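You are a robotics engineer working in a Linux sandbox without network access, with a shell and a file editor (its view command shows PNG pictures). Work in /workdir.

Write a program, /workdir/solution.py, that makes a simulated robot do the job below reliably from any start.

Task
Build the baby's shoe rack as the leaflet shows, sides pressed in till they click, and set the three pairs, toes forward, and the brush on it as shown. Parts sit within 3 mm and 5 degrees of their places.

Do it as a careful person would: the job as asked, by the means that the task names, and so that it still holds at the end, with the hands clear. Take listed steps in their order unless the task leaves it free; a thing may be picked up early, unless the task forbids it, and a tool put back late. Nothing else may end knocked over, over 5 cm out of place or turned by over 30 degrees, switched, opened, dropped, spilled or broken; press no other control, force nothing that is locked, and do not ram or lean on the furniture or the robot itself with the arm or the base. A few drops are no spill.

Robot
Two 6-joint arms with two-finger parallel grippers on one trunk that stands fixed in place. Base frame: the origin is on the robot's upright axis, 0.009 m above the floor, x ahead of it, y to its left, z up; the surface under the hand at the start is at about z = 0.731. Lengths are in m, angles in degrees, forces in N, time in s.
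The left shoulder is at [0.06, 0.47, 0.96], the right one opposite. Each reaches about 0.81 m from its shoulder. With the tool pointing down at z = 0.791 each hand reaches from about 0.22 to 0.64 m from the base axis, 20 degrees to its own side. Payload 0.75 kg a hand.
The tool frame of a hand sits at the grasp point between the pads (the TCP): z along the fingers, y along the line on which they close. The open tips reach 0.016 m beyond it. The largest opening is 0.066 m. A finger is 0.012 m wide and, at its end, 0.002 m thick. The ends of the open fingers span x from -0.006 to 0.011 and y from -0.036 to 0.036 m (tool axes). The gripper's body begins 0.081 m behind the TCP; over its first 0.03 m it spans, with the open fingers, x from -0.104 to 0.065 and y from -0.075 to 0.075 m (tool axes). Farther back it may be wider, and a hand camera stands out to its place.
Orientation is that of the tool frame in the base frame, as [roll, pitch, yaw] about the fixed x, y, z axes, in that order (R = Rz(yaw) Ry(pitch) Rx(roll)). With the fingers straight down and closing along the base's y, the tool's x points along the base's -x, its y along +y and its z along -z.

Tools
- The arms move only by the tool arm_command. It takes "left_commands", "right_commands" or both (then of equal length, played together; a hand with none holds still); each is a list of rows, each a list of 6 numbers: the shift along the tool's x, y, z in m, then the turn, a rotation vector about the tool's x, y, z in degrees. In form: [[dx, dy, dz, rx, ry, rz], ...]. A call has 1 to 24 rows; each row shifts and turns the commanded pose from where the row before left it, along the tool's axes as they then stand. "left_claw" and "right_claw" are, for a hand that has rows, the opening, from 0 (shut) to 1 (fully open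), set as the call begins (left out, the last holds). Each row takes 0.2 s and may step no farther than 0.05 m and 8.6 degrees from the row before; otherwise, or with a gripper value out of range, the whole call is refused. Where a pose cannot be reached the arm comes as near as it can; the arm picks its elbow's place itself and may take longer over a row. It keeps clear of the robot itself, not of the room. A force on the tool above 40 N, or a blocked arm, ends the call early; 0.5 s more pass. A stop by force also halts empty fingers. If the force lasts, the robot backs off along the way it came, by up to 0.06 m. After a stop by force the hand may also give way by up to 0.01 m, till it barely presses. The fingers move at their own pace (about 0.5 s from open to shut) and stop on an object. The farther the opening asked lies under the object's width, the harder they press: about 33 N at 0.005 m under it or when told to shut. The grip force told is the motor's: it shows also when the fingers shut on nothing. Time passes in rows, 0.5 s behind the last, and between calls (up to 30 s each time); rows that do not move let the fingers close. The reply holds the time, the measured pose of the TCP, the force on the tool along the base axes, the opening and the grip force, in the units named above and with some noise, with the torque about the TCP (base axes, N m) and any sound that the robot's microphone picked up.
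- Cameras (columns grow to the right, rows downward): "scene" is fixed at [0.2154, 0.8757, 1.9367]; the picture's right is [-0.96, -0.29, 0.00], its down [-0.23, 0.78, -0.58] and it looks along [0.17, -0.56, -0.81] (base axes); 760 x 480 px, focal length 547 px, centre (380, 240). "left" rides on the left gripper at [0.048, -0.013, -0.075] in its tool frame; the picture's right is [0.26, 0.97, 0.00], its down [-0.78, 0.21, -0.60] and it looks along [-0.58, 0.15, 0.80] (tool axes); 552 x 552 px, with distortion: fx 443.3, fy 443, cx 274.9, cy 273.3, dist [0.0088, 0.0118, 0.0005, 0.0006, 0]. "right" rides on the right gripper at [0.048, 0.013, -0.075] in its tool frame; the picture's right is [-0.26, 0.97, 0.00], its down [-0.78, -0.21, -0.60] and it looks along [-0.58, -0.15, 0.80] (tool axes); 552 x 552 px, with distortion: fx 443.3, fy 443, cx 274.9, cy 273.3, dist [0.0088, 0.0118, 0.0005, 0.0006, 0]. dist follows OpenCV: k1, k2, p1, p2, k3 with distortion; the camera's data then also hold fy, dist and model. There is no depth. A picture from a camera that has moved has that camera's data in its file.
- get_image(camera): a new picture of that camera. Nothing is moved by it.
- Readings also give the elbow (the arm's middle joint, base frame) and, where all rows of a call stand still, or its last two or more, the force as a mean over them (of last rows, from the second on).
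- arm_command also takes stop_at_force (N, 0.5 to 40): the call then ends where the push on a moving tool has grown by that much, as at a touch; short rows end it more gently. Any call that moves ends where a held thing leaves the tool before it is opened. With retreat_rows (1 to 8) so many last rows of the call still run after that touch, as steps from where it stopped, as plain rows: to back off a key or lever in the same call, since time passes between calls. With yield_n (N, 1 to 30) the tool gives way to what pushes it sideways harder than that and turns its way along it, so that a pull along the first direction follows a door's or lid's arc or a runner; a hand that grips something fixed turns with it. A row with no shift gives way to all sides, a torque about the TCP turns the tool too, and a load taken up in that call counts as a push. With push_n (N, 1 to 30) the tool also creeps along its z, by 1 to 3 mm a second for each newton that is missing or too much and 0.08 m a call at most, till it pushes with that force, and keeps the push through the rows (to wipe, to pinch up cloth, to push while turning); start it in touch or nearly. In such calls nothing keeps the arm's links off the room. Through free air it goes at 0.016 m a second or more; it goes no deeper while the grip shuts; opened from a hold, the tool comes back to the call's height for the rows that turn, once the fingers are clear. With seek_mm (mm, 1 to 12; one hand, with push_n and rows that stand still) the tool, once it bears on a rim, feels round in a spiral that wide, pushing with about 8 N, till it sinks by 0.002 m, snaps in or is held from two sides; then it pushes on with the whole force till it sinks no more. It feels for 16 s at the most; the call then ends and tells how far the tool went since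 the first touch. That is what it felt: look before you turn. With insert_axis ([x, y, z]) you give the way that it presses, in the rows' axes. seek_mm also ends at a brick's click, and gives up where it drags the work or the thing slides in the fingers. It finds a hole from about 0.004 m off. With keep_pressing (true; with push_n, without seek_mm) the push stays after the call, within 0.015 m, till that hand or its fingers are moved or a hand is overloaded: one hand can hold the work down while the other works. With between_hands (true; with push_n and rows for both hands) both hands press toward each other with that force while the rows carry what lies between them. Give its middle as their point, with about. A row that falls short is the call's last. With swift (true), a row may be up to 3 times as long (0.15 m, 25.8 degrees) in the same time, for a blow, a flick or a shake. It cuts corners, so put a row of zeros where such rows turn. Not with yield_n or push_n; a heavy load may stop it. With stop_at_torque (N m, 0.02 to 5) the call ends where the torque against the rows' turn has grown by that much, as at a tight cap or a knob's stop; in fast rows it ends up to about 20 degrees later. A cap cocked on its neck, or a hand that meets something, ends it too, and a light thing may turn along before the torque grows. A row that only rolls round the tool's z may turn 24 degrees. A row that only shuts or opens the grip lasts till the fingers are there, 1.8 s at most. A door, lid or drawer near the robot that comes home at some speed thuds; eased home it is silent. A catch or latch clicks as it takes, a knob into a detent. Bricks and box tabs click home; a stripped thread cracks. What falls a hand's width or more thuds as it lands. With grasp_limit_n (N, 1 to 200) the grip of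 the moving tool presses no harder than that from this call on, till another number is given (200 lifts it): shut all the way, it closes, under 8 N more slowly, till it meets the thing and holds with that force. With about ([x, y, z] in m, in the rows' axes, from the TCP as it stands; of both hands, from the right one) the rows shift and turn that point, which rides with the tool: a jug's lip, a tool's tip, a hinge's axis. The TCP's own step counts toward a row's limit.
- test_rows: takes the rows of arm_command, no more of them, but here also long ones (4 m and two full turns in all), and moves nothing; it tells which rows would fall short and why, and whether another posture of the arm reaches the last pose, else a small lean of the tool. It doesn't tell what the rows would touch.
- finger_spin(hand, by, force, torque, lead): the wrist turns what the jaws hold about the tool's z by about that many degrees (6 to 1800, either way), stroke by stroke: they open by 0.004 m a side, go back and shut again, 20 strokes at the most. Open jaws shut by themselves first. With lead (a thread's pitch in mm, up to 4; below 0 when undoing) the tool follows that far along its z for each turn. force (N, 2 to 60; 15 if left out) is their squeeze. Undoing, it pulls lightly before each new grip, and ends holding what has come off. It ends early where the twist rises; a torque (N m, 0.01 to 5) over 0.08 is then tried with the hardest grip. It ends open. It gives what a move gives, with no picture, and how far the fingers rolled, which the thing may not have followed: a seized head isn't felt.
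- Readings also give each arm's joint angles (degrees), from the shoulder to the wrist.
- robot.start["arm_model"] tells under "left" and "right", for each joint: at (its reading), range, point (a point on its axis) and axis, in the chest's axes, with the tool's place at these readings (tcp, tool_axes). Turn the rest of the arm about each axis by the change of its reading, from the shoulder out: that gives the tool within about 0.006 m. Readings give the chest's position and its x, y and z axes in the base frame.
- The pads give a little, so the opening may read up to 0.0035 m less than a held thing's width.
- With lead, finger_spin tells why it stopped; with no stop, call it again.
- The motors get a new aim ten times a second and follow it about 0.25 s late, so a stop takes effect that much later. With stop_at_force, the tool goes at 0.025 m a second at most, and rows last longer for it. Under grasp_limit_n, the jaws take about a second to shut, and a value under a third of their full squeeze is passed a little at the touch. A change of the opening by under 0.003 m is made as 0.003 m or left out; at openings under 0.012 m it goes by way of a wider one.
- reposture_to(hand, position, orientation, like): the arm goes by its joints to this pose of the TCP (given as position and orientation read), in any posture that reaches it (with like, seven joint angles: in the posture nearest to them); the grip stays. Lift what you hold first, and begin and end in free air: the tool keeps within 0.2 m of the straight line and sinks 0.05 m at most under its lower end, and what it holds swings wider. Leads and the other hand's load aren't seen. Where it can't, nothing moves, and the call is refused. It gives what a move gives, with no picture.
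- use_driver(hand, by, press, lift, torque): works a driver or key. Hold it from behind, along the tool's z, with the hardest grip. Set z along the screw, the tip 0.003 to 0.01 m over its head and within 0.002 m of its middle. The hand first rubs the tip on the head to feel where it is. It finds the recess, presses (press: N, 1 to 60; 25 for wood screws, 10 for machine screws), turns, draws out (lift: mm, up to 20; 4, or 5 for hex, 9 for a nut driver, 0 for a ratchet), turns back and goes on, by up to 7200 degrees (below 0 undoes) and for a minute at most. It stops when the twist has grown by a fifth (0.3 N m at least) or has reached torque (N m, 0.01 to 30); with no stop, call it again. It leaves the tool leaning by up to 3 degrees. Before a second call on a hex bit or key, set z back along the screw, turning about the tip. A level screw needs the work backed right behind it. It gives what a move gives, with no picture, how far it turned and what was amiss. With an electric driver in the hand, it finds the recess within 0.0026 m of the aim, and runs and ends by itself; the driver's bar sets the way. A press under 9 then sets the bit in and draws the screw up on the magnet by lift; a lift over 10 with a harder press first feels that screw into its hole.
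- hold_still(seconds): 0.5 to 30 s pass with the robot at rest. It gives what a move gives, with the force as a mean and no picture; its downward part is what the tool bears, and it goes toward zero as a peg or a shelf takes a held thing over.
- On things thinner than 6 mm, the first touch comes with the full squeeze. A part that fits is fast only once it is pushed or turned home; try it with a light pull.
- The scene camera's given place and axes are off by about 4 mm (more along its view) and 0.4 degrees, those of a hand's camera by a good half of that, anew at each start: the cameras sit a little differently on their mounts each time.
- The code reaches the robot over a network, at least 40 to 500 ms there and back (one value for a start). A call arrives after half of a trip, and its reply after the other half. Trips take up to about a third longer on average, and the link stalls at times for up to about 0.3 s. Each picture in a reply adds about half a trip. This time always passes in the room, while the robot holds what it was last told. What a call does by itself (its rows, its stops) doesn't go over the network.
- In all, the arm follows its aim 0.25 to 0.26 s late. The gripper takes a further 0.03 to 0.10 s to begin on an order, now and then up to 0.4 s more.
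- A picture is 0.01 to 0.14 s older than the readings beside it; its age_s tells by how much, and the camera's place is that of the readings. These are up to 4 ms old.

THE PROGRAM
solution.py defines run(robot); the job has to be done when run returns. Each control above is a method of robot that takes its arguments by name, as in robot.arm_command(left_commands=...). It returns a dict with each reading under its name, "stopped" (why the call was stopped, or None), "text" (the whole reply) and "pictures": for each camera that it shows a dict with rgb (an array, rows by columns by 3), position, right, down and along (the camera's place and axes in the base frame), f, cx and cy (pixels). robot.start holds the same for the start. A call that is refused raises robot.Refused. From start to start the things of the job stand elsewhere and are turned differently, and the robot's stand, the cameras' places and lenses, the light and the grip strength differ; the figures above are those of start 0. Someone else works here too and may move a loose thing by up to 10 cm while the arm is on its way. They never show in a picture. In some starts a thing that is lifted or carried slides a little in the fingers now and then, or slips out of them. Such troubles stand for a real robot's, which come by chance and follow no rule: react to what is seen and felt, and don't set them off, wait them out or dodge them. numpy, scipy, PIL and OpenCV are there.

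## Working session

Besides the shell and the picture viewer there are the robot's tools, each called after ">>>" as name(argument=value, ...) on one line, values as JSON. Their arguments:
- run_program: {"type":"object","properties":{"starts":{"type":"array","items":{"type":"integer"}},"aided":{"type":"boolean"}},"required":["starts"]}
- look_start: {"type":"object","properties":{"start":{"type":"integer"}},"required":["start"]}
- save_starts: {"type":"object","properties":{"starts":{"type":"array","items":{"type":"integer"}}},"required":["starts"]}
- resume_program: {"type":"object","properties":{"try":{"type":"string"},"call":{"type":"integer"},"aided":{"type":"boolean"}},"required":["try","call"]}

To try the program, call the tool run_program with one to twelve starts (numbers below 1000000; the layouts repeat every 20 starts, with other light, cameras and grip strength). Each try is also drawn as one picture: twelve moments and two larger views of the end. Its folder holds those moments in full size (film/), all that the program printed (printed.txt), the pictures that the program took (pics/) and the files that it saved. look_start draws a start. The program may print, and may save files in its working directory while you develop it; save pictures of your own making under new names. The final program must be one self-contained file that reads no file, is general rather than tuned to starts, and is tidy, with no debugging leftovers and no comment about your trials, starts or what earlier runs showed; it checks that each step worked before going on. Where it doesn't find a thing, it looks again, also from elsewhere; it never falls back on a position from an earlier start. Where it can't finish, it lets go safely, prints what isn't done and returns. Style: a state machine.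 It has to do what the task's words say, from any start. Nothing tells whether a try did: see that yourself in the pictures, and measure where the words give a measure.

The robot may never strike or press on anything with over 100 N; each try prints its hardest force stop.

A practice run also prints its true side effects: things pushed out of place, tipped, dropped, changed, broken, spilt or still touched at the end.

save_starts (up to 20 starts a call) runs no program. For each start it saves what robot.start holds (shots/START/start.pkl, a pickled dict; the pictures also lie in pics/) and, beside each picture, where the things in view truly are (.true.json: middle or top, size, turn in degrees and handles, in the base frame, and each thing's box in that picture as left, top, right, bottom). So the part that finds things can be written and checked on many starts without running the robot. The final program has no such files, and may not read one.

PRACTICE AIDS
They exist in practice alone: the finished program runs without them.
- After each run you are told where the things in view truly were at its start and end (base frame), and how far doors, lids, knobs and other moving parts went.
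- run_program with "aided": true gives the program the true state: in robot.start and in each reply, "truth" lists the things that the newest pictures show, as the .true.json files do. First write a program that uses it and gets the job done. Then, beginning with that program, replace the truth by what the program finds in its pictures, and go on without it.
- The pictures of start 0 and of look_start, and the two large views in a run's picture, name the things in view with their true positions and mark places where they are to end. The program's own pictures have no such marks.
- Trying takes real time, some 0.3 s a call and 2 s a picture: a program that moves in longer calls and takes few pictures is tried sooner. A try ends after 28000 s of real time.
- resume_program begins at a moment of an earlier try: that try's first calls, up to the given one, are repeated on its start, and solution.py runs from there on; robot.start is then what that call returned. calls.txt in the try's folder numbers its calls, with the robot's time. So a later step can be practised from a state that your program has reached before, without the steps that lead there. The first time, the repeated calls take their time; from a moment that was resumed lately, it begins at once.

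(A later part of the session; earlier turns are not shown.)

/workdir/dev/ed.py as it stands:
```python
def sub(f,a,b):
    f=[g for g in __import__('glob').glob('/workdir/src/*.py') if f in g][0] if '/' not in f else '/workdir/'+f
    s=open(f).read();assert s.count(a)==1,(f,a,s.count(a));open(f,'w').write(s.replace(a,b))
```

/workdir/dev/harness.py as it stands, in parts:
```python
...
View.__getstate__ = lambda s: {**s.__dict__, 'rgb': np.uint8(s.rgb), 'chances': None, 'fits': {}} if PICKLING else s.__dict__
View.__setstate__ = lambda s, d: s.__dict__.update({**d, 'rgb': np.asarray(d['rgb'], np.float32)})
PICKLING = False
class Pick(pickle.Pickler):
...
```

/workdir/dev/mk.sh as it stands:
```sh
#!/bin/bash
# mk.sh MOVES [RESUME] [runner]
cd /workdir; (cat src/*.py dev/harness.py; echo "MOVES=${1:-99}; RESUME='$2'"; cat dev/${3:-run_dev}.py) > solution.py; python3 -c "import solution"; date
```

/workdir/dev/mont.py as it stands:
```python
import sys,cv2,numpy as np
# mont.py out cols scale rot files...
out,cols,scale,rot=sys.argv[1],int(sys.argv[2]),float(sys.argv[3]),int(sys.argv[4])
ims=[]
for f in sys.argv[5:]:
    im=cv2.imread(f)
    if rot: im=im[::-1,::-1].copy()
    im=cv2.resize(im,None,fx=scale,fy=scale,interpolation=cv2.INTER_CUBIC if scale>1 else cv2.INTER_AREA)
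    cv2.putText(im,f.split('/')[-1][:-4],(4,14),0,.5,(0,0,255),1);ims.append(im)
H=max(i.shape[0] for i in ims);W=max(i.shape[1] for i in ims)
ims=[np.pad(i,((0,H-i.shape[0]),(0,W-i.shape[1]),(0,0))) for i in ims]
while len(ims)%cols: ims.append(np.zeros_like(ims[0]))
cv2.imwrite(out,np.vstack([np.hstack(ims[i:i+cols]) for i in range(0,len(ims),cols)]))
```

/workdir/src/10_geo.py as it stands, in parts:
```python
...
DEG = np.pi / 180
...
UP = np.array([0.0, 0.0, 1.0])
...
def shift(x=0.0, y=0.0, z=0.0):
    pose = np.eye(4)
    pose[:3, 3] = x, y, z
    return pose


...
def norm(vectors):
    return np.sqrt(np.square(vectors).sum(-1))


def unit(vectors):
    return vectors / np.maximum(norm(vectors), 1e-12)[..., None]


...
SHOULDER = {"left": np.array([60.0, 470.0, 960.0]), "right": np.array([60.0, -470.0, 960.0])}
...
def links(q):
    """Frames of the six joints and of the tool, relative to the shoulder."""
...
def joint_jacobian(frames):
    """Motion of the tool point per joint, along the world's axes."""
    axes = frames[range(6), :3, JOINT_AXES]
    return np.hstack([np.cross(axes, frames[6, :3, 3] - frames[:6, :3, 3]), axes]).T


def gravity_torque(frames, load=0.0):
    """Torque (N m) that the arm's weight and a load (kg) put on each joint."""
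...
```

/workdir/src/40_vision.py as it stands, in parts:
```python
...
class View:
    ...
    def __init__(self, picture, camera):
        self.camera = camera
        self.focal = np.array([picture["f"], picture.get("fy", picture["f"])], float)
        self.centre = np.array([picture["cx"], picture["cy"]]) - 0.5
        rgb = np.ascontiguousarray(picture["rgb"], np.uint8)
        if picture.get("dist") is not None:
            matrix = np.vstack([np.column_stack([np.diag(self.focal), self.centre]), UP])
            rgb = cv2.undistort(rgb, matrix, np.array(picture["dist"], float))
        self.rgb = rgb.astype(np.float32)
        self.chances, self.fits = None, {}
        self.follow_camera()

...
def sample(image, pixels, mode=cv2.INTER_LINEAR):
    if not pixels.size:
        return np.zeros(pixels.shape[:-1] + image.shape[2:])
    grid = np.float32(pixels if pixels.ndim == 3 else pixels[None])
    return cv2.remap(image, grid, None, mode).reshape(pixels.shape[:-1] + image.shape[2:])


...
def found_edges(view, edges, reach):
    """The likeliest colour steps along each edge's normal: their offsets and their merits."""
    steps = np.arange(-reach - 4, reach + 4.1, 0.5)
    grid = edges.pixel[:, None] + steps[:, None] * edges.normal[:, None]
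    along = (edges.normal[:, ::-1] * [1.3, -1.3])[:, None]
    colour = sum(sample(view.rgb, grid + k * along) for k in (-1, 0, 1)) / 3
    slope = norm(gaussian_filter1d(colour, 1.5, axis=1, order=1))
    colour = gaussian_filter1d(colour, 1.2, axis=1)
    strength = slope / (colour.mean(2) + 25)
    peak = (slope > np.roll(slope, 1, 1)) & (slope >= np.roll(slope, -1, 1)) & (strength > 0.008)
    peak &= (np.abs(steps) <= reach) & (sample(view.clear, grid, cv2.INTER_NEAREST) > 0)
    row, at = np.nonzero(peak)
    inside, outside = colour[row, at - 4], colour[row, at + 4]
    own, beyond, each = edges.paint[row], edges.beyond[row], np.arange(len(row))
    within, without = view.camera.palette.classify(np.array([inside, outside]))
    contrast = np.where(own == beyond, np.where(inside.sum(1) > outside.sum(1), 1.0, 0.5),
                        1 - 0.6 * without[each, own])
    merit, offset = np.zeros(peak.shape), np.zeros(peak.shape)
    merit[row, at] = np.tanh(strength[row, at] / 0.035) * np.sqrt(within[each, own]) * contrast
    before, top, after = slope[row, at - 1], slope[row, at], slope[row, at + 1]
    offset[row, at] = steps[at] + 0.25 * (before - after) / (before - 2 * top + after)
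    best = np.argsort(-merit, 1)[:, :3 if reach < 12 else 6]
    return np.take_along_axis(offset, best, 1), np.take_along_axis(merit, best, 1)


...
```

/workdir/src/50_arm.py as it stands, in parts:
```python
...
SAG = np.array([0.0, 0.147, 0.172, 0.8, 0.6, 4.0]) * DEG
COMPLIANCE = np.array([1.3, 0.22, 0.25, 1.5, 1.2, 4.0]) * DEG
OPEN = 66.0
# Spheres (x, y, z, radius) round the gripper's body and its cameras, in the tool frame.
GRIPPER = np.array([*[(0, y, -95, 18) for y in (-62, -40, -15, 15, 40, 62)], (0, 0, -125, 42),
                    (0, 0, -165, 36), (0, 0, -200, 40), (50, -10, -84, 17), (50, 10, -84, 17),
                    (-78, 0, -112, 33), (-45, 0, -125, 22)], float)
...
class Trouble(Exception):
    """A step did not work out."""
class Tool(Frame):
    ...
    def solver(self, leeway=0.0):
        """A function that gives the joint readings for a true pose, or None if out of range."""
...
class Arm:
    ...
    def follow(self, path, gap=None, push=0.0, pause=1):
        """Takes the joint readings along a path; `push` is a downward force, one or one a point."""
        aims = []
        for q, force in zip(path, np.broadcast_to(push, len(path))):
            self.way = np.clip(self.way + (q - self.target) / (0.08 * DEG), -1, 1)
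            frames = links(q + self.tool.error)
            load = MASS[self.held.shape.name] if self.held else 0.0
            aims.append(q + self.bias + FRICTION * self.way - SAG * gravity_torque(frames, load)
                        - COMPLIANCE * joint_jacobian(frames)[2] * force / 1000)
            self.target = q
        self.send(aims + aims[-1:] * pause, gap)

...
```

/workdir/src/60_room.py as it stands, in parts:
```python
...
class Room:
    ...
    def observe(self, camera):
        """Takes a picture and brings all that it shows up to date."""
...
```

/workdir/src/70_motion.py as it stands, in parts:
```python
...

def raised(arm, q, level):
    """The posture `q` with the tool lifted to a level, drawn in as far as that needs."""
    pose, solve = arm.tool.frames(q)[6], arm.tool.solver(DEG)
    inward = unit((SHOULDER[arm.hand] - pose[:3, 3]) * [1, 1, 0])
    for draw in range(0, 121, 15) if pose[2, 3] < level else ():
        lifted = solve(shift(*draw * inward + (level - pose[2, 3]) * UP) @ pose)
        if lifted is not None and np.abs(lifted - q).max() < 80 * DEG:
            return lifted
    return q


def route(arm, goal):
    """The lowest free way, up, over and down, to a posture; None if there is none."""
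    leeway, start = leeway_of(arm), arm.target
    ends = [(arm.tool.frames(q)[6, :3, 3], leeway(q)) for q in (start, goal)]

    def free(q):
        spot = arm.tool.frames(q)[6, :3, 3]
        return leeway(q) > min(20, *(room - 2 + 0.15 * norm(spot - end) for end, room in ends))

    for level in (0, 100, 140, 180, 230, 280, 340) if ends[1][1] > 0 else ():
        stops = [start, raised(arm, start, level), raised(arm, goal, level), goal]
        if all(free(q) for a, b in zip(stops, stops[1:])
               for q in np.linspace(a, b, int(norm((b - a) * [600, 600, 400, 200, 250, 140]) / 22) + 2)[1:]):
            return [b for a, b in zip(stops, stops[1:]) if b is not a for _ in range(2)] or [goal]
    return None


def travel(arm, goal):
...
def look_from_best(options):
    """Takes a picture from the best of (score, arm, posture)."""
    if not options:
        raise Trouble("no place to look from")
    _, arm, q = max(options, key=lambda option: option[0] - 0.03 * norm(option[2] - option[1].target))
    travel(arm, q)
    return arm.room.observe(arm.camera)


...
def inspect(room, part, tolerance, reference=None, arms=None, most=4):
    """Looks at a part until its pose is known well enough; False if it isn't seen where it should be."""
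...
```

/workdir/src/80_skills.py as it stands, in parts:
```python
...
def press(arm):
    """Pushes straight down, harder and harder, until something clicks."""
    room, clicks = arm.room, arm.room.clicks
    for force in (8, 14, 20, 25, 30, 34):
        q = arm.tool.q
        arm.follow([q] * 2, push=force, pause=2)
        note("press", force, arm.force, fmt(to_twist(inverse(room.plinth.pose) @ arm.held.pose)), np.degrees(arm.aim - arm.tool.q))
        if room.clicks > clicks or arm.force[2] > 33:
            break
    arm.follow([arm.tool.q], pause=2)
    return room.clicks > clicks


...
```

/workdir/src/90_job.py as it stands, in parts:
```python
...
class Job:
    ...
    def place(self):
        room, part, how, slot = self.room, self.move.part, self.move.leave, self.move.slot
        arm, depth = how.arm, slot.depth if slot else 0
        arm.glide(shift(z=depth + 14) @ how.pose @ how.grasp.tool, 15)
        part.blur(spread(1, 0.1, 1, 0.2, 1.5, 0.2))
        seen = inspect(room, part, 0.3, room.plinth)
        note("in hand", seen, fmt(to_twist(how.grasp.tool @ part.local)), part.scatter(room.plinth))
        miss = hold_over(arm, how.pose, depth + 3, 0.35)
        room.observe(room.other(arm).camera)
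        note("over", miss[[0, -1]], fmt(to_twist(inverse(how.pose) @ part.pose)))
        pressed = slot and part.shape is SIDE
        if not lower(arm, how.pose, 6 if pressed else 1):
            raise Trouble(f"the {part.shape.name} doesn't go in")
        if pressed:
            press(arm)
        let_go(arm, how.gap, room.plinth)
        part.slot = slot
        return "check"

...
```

```bash
cd /workdir/dev && python3 - <<'EOF'
from lib import *
L=pickle.load(open(f'/workdir/runs/011_start6/log.pkl','rb'))
for i in range(127,134):
    r=L[i-1][2];print(i,r['left_joint angles'],r['left_position'],r['left_orientation'],r['left_contact_force'],r['right_position'],r['right_orientation'])
print(L[141][2]['text'])
EOF
cat f3.py | head -40; cat e4.py
```

```text
127 [36.5, 48.6, 0.0, 54.0, 8.5, 86.4, 44.2] [0.4656, 0.1329, 0.8529] [179.7, -12.3, -171.0] [1.3, 0.4, -0.4] [0.4048, -0.0437, 0.9524] [125.9, 7.7, -148.4]
128 [36.6, 48.6, 0.0, 54.2, 8.6, 85.9, 44.3] [0.4656, 0.1323, 0.8514] [179.8, -12.2, -171.0] [-0.1, 0.2, -0.1] [0.4047, -0.0437, 0.9524] [125.9, 7.7, -148.4]
129 [36.6, 49.1, 0.0, 53.4, 8.5, 86.7, 43.9] [0.4658, 0.1319, 0.8512] [179.6, -12.4, -171.4] [-0.4, -1.0, 0.1] [0.4047, -0.0437, 0.9524] [125.9, 7.7, -148.4]
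130 [36.5, 48.7, 0.0, 54.6, 8.7, 85.5, 44.0] [0.4655, 0.133, 0.8491] [179.9, -12.3, -171.1] [1.9, -0.2, -0.4] [0.4047, -0.0437, 0.9524] [125.9, 7.7, -148.4]
131 [36.6, 48.9, 0.0, 53.5, 8.6, 86.4, 44.1] [0.4663, 0.1318, 0.8522] [179.8, -12.2, -171.2] [1.0, -0.9, -0.5] [0.4047, -0.0437, 0.9524] [125.9, 7.7, -148.4]
132 [36.5, 48.9, 0.0, 54.0, 8.6, 86.1, 43.7] [0.4657, 0.1324, 0.8502] [179.8, -12.3, -171.5] [1.6, -0.6, -0.4] [0.4047, -0.0437, 0.9524] [125.9, 7.7, -148.4]
133 [36.6, 48.4, 0.0, 54.6, 8.6, 85.5, 44.0] [0.4655, 0.132, 0.8515] [-179.9, -12.0, -171.2] [0.7, -0.2, -1.3] [0.4047, -0.0437, 0.9524] [125.9, 7.7, -148.4]
t: 355.2
left_position: [0.4676, 0.1343, 0.8384]
left_orientation: [-179.8, -11.8, -171.2]
left_contact_force: [1.3, -2.7, 25.6]
left_mean force: [1.47, -2.35, 25.19]
left_moment: [-0.09, 0.14, 0.01]
left_finger_gap: 0.0092
left_finger_force: 33.3
left_joint angles: [36.3, 49.1, 0.0, 55.8, 8.6, 83.4, 43.4]
left_elbow: [0.274, 0.3128, 1.1109]
right_position: [0.4047, -0.0437, 0.9524]
right_orientation: [125.9, 7.7, -148.4]
right_contact_force: [3.0, 1.8, -0.7]
right_mean force: [3.1, 1.83, -0.71]
right_moment: [0.02, 0.0, -0.03]
right_finger_gap: 0.0659
right_finger_force: 0.0
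right_joint angles: [34.0, 34.9, 0.0, 75.3, 57.8, 72.2, -22.0]
right_elbow: [0.243, -0.3469, 1.172]
left joints allow a turn about the tool's z of: [210.0, -130.0]
chest position: [-0.0002, -0.0001, 0.9601]
chest axes: [[1.0, 0.0, 0.0004], [0.0, 1.0, 0.0001], [-0.0004, -0.0001, 1.0]]
from lib import *
from scipy.optimize import least_squares
D=[];MS=[]
for run in ('006_start2','006_start7','006_start12'):
    L=pickle.load(open(f'/workdir/runs/{run}/log.pkl','rb'));cal=pickle.load(open(f'k_{run}.pkl','rb'))[2]
    for h in HANDS:
        M=cal[h][2];n=0
        for i,(nm,k,r) in enumerate(L):
            if 't' in r: rd=r
            if h in r['pictures']:
                gap=rd[h+'_finger_gap']*1e3;n+=gap>60
                if gap<25 or (gap>60 and n%12): continue
                v=View(r['pictures'][h],Record(frame=Record(pose=0),palette=Palette()))
                f=fit_shape(v,FingerShape(gap),inverse(M),np.diag(spread(1,1,1,.5,.5,.5)**2),[]);e=f.edges
                allp=FingerShape(gap).outline(0).point;idx=norm(e.point[:,None]-allp).argmin(1)
                D.append((len(MS),66 if gap>65 else gap,idx[f.hit],f.found[f.hit],e.normal[f.hit],v.focal,v.centre))
        MS.append(M)
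def edges(x): return np.array([[[x[0],x[1],x[2]],[-6-x[0],x[3]-x[1],16-x[2]],[0,0,1]],[[x[4],x[5],16],[x[6],x[7],-35],[0,1,1]],[[x[8],x[9],16],[x[10],x[11],-35],[-1,0,0]]])
x0=np.r_[3.82,.1,16,0,3.85,1.45,7.28,15,-6,0,-13.5,4.2,np.zeros(36)]
import lib
def f(x):
    lib.FINGER_EDGES=edges(x);r=[(x[12:].reshape(6,6)/spread(3,3,3,.2,.2,.2)).ravel(),(x[:12]-x0[:12])/2]
    for m,gap,idx,U,N,fo,c in D:
        P=apply(inverse(MS[m]@from_twist(x[12+6*m:18+6*m])),FingerShape(gap).outline(0).point[idx]);r.append(((P[:,:2]/P[:,2:]*fo+c-U)*N).sum(1))
    return np.concatenate(r)
r=least_squares(f,x0,loss='soft_l1',f_scale=.3);print(np.abs(f(x0)).mean(),np.abs(r.fun).mean());print(edges(r.x))
for m in range(6): print(fmt(to_twist(MS[m]@from_twist(r.x[12+6*m:18+6*m]))))
K=np.array([[47.65,-14.88,-75.85,-31.25,-23.87,72.22],[45.86,13.15,-76.68,-25.7,-33.23,101.17],[46.87,-13.13,-75.86,-30.98,-23.87,72.03],[46.09,13.9,-74.12,-25.47,-33.76,101.15],[45.1,-10.71,-75.98,-31.47,-23.87,72.07],[45.69,13.7,-70.71,-25.6,-33.65,101.13]])*spread(1,1,1,1,1,1)
G=np.array([to_twist(from_twist(K[m])@inverse(MS[m]@from_twist(r.x[12+6*m:18+6*m]))) for m in range(6)]);print(G/spread(1,1,1,1,1,1));G=from_twist(G.mean(0)*[1,0,1,0,1,0])
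E=edges(r.x);print(apply(G,E[:,0]),E[:,1]@G[:3,:3].T)
def run(robot):
    a=A(robot);rng=np.random.default_rng(1)
    try:
        a.move('right',[0.3,-0.45,1.05],down())
        a.move('left',[0.3,0.55,1.05],down())
        a.call('get_image',camera='scene')
        tr=robot.start['truth'];c=np.array(tr[0]['centre'])
        for h,sg in (('left',1),('right',-1)):
            n=0
            while n<26:
                t=c+[rng.uniform(-.12,.12),sg*rng.uniform(0.02,.25),0]
                if look(a,h,t+[rng.uniform(-.15,.08),rng.uniform(-.15,.15),rng.uniform(.2,.33)],t,rolls=[rng.uniform(-180,180)],zmin=c[2]+.15): n+=1
            q0=ik(h,c+[-0.08,sg*0.17,0.17],down(-sg*20));a.call('reposture_to',hand=h,position=list(map(float,fk(h,q0)[0])),orientation=list(map(float,Rot.from_matrix(fk(h,q0)[1]).as_euler('xyz',degrees=True))),like=list(map(float,np.insert(np.degrees(q0*SG[h]),2,0))));a.cmd[h]=fk(h,q0)
            LOG.append(('mark',{'hyst':h},{'pictures':{}}))
            for k,d in enumerate([0,-3,-2.5,-2,-1.5,-1,-.5,0,.5,1,1.5,2,1.5,1,.5,0,-.5,-1,-1.5,-2,-2.5,-3]):
                q=q0+np.radians(d)*np.array([1,1,-1,1,1,1]);a.move(h,*fk(h,q),hold=2);LOG[-1][1]['q']=q;a.call('get_image',camera=h)
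            for d in list(np.arange(-3,0,.1))+list(np.arange(0,-3,-.1)):
                q=q0+np.radians(d)*np.array([1,1,-1,1,1,1]);a.move(h,*fk(h,q));LOG[-1][1]['q']=q
            look(a,h,c+[-0.05,sg*0.08,0.22],c,zmin=c[2]+.11)
            for o in (0.75,0.5,0.25,0.,1.):
                a.move(h,*a.cmd[h],hold=4,**{h+'_claw':o});a.call('get_image',camera=h)
            if h=='right':
                sh=sorted([t for t in tr if t['name']=='pram shoe'],key=lambda t:np.linalg.norm(np.array(t['centre'][:2])-[0.4,-0.4]))
                for t in sh[:2]:
                    t=np.array(t['centre']);look(a,h,t+[0,0,.25],t);look(a,h,t+[0,0,.17],t)
                    for an in range(0,360,60): look(a,h,t+Rz(np.radians(an))@[.11,0,.13],t,zmin=t[2]+.055)
                    for an in range(30,360,60): look(a,h,t+Rz(np.radians(an))@[.16,0,.10],t,zmin=t[2]+.055) if an>150 else 0
                    look(a,h,t+[0,0,.25],t)
            else: look(a,h,[0.35,0.5,1.1],[0.45,0.5,0.75])
    finally:
        pickle.dump(LOG,open('log.pkl','wb'))
```

```bash
cd /workdir/dev && python3 - <<'EOF'
from lib import *
d='/workdir/runs/011_start6';L=pickle.load(open(d+'/log.pkl','rb'));fs=sorted(glob.glob(d+'/v*.jpg'));A=[];b=[]
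T=[];t=0
for n,k,r in L: t=r.get('t',t);T.append(t)
for f,g in zip(fs,fs[1:]):
    i,j=int(f[-8:-4]),int(g[-8:-4]);A.append([1,j-i-1,T[j-1]-T[i-1]]);b.append(os.path.getmtime(g)-os.path.getmtime(f))
print(np.linalg.lstsq(np.array(A),np.array(b),rcond=None)[0],sum(b),np.sum(A,0))
EOF
cd ..; python3 dev/mont.py /tmp/a.png 3 0.9 0 runs/011_start6/v0{070,124,134,147,148,163}.jpg
```

```text
[-0.062  0.431  0.535] 251.63034844398499 [ 45.  113.  384.6]
```

View /tmp/a.png

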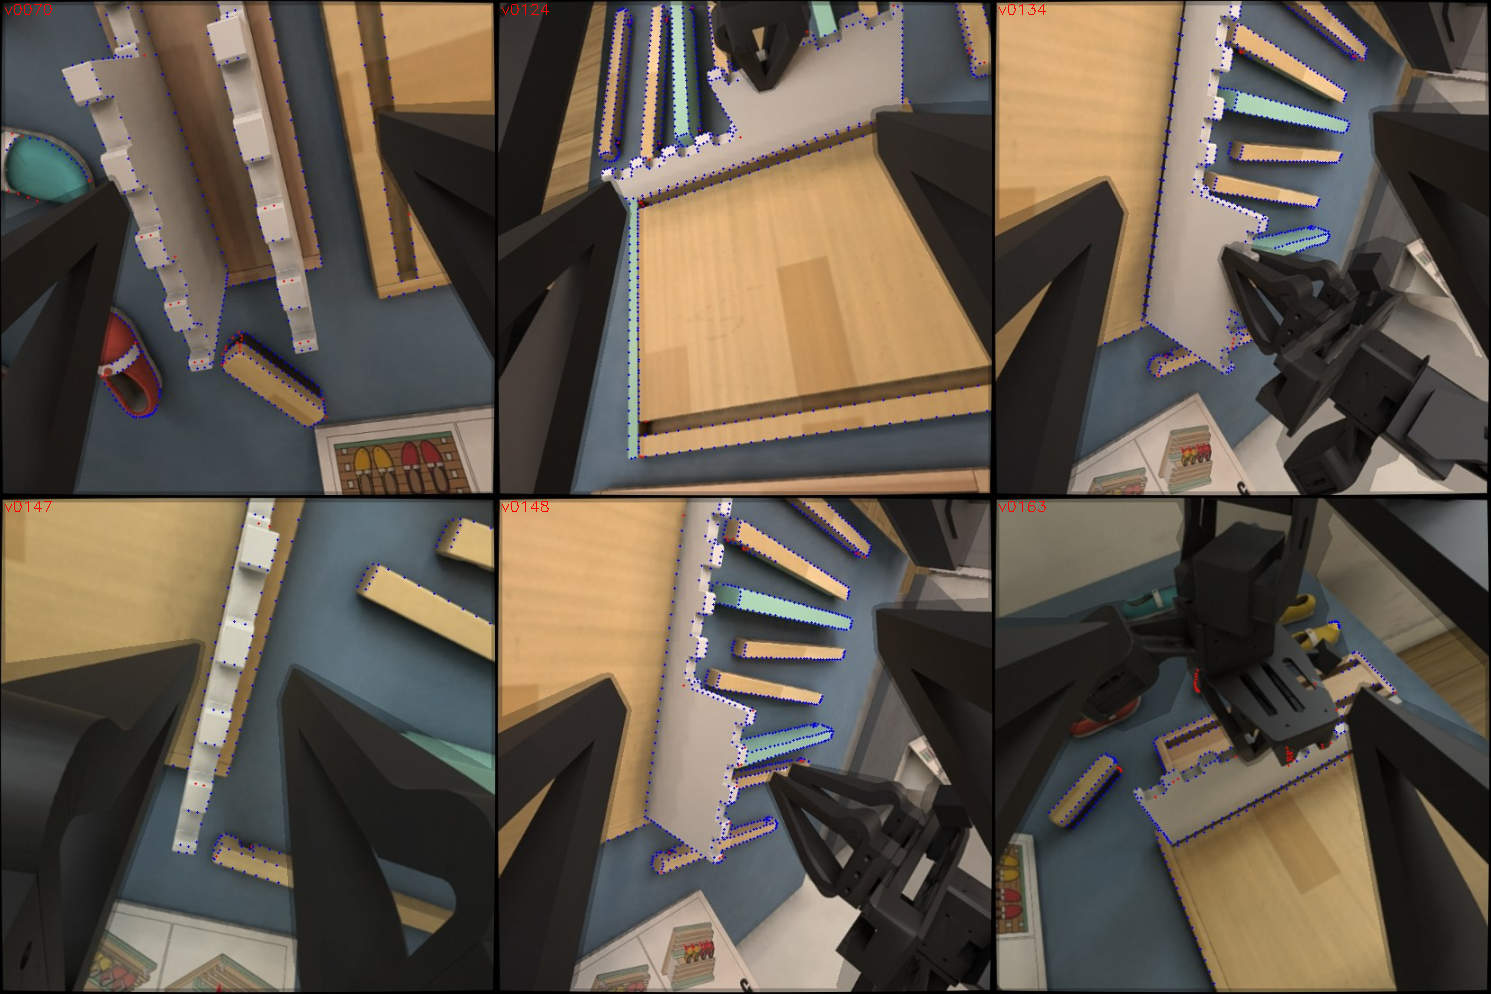

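```bash
cd /workdir/dev && python3 - <<'EOF'
from ed import sub
sub('50_arm','''*[(0, y, -95, 18) for y in (-62, -40, -15, 15, 40, 62)], (0, 0, -125, 42),
''','''*[(x, y, -93, 16) for x in (-17, 17) for y in (-63, -40, -15, 15, 40, 63)], (0, 0, -125, 42),
''')
sub('50_arm','[1.3, 0.22, 0.25, 1.5, 1.2, 4.0]','[1.3, 0.26, 0.27, 1.2, 1.0, 4.0]')
sub('50_arm','''            self.way = np.clip(self.way + (q - self.target) / (0.08 * DEG), -1, 1)
            frames = links(q + self.tool.error)
''','''            frames = links(q + self.tool.error)
            strain = -COMPLIANCE * joint_jacobian(frames)[2] * force / 1000
            self.way = np.clip(self.way + (q - self.target + strain) / (0.08 * DEG), -1, 1)
''')
sub('50_arm','''SAG * gravity_torque(frames, load)
                        - COMPLIANCE * joint_jacobian(frames)[2] * force / 1000)''','''SAG * gravity_torque(frames, load) + strain)''')
sub('40_vision','self.rgb = rgb.astype(np.float32)','self.rgb = rgb')
sub('40_vision','''    colour = sum(sample(view.rgb, grid + k * along) for k in (-1, 0, 1)) / 3''','''    colour = sum(np.float32(sample(view.rgb, grid + k * along)) for k in (-1, 0, 1)) / 3''')
sub('dev/harness.py',"View.__setstate__ = lambda s, d: s.__dict__.update({**d, 'rgb': np.asarray(d['rgb'], np.float32)})\n","")
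sub('70_motion','''def raised(arm, q, level):
    """The posture `q` with the tool lifted to a level, drawn in as far as that needs."""
    pose, solve = arm.tool.frames(q)[6], arm.tool.solver(DEG)
    inward = unit((SHOULDER[arm.hand] - pose[:3, 3]) * [1, 1, 0])
    for draw in range(0, 121, 15) if pose[2, 3] < level else ():
        lifted = solve(shift(*draw * inward + (level - pose[2, 3]) * UP) @ pose)''','''def raised(arm, q, level, retreat):
    """The posture `q` with the tool lifted to a level and drawn in, farther than asked if need be."""
    pose, solve = arm.tool.frames(q)[6], arm.tool.solver(DEG)
    inward = unit((SHOULDER[arm.hand] - pose[:3, 3]) * [1, 1, 0])
    for draw in range(retreat, retreat + 121, 15) if pose[2, 3] < level or retreat else ():
        lifted = solve(shift(*draw * inward + max(level - pose[2, 3], 0) * UP) @ pose)''')
sub('70_motion','''    for level in (0, 100, 140, 180, 230, 280, 340) if ends[1][1] > 0 else ():
        stops = [start, raised(arm, start, level), raised(arm, goal, level), goal]''','''    for retreat, level in itertools.product((0, 100, 220) if ends[1][1] > 0 else (), (0, 100, 140, 180, 230, 280, 340)):
        stops = [start, raised(arm, start, level, retreat), raised(arm, goal, level, retreat), goal]''')
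sub('70_motion','''    if not options:
        raise Trouble("no place to look from")
    _, arm, q = max(options, key=lambda option: option[0] - 0.03 * norm(option[2] - option[1].target))
    travel(arm, q)
    return arm.room.observe(arm.camera)
''','''    for _, arm, q in sorted(options, key=lambda option: 0.05 * norm(option[2] - option[1].target) - option[0]):
        if route(arm, q):
            travel(arm, q)
            return arm.room.observe(arm.camera)
    raise Trouble("no place to look from")
''')
sub('80_skills','''    for force in (8, 14, 20, 25, 30, 34):
        q = arm.tool.q
        arm.follow([q] * 2, push=force, pause=2)
''','''    force, q = 10, arm.tool.q
    for _ in range(12):
        arm.follow([q] * 2, push=force, pause=2)
''')
sub('80_skills','''        if room.clicks > clicks or arm.force[2] > 33:
            break
''','''        if room.clicks > clicks or arm.force[2] > 35:
            break
        force += min(8, 37 - arm.force[2])
''')
sub('90_job','inspect(room, part, 0.3, room.plinth)','inspect(room, part, 0.42, room.plinth, most=3)')
EOF
ls ../runs/011_start6/*.pkl; grep -n "" ../runs/011_start6/calls.txt | sed -n '1,3p;100,103p' | cut -c1-150; ./mk.sh 5 011_start6/job0101.pkl
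```

```text
../runs/011_start6/job0065.pkl
../runs/011_start6/job0101.pkl
../runs/011_start6/job0148.pkl
../runs/011_start6/log.pkl
1:1 2.5 s reposture_to
2:2 5.0 s reposture_to
3:3 5.6 s get_image
100:100 257.5 s get_image
101:101 258.1 s get_image
102:102 262.2 s arm_command
103:103 262.5 s get_image
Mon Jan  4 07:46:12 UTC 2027
```

>>> resume_program(try="011_start6", call=101)

```text
start 6: the program ran to its end; ended at 352 s after 41 calls; force stops 1, the hardest at 43 N; side effects: wr plinth is still touched; wr side0 is still touched; picture: runs/012_start6/film.png
truly, at the start (base frame, m): rack plinth middle [0.44, 0.016, 0.752], turned -81.0 degrees; rack slat middle [0.228, 0.302, 0.752], turned -85.0 degrees; rack slat middle [0.289, 0.282, 0.752], turned -86.0 degrees; rack slat middle [0.37, 0.336, 0.752], turned -82.0 degrees; heel rail middle [0.332, 0.286, 0.76], turned -83.0 degrees; rack slat middle [0.627, 0.303, 0.752], turned 88.0 degrees; rack slat middle [0.423, 0.309, 0.752], turned -91.0 degrees; rack slat middle [0.537, 0.352, 0.752], turned -88.0 degrees; heel rail middle [0.487, 0.358, 0.76], turned -83.0 degrees; pram shoe middle [0.629, -0.275, 0.758], turned 100.0 degrees; pram shoe middle [0.675, -0.382, 0.758], turned 106.0 degrees; pram shoe middle [0.35, -0.277, 0.758], turned 93.0 degrees; pram shoe middle [0.357, -0.355, 0.758], turned -96.0 degrees; pram shoe middle [0.524, -0.47, 0.758], turned 93.0 degrees; pram shoe middle [0.478, -0.297, 0.758], turned -22.0 degrees; small shoe brush middle [0.663, -0.162, 0.757], turned -51.0 degrees
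truly, at the end (base frame, m): rack plinth middle [0.439, 0.019, 0.752], turned -81.0 degrees; rack slat middle [0.228, 0.302, 0.752], turned -85.0 degrees; rack slat middle [0.289, 0.282, 0.752], turned -86.0 degrees; rack slat middle [0.37, 0.336, 0.752], turned -82.0 degrees; heel rail middle [0.332, 0.286, 0.76], turned -83.0 degrees; rack slat middle [0.627, 0.303, 0.752], turned 88.0 degrees; rack slat middle [0.423, 0.309, 0.752], turned -91.0 degrees; rack slat middle [0.537, 0.352, 0.752], turned -88.0 degrees; heel rail middle [0.487, 0.358, 0.76], turned -83.0 degrees; pram shoe middle [0.629, -0.275, 0.758], turned 100.0 degrees; pram shoe middle [0.675, -0.382, 0.758], turned 106.0 degrees; pram shoe middle [0.35, -0.277, 0.758], turned 93.0 degrees; pram shoe middle [0.357, -0.355, 0.758], turned -96.0 degrees; pram shoe middle [0.524, -0.47, 0.758], turned 93.0 degrees; pram shoe middle [0.478, -0.297, 0.758], turned -22.0 degrees; small shoe brush middle [0.663, -0.162, 0.757], turned -51.0 degrees
d
    raise Trouble(f"the {self.hand} arm was stopped: {reply['stopped'] or 'out of reach'}")
<run_path>.Trouble: the left arm was stopped: stopped in row 2 (left hand): the force on the tool passed its limit at 43 N (the readings are from after the stop); the commanded pose is now the measured one
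```

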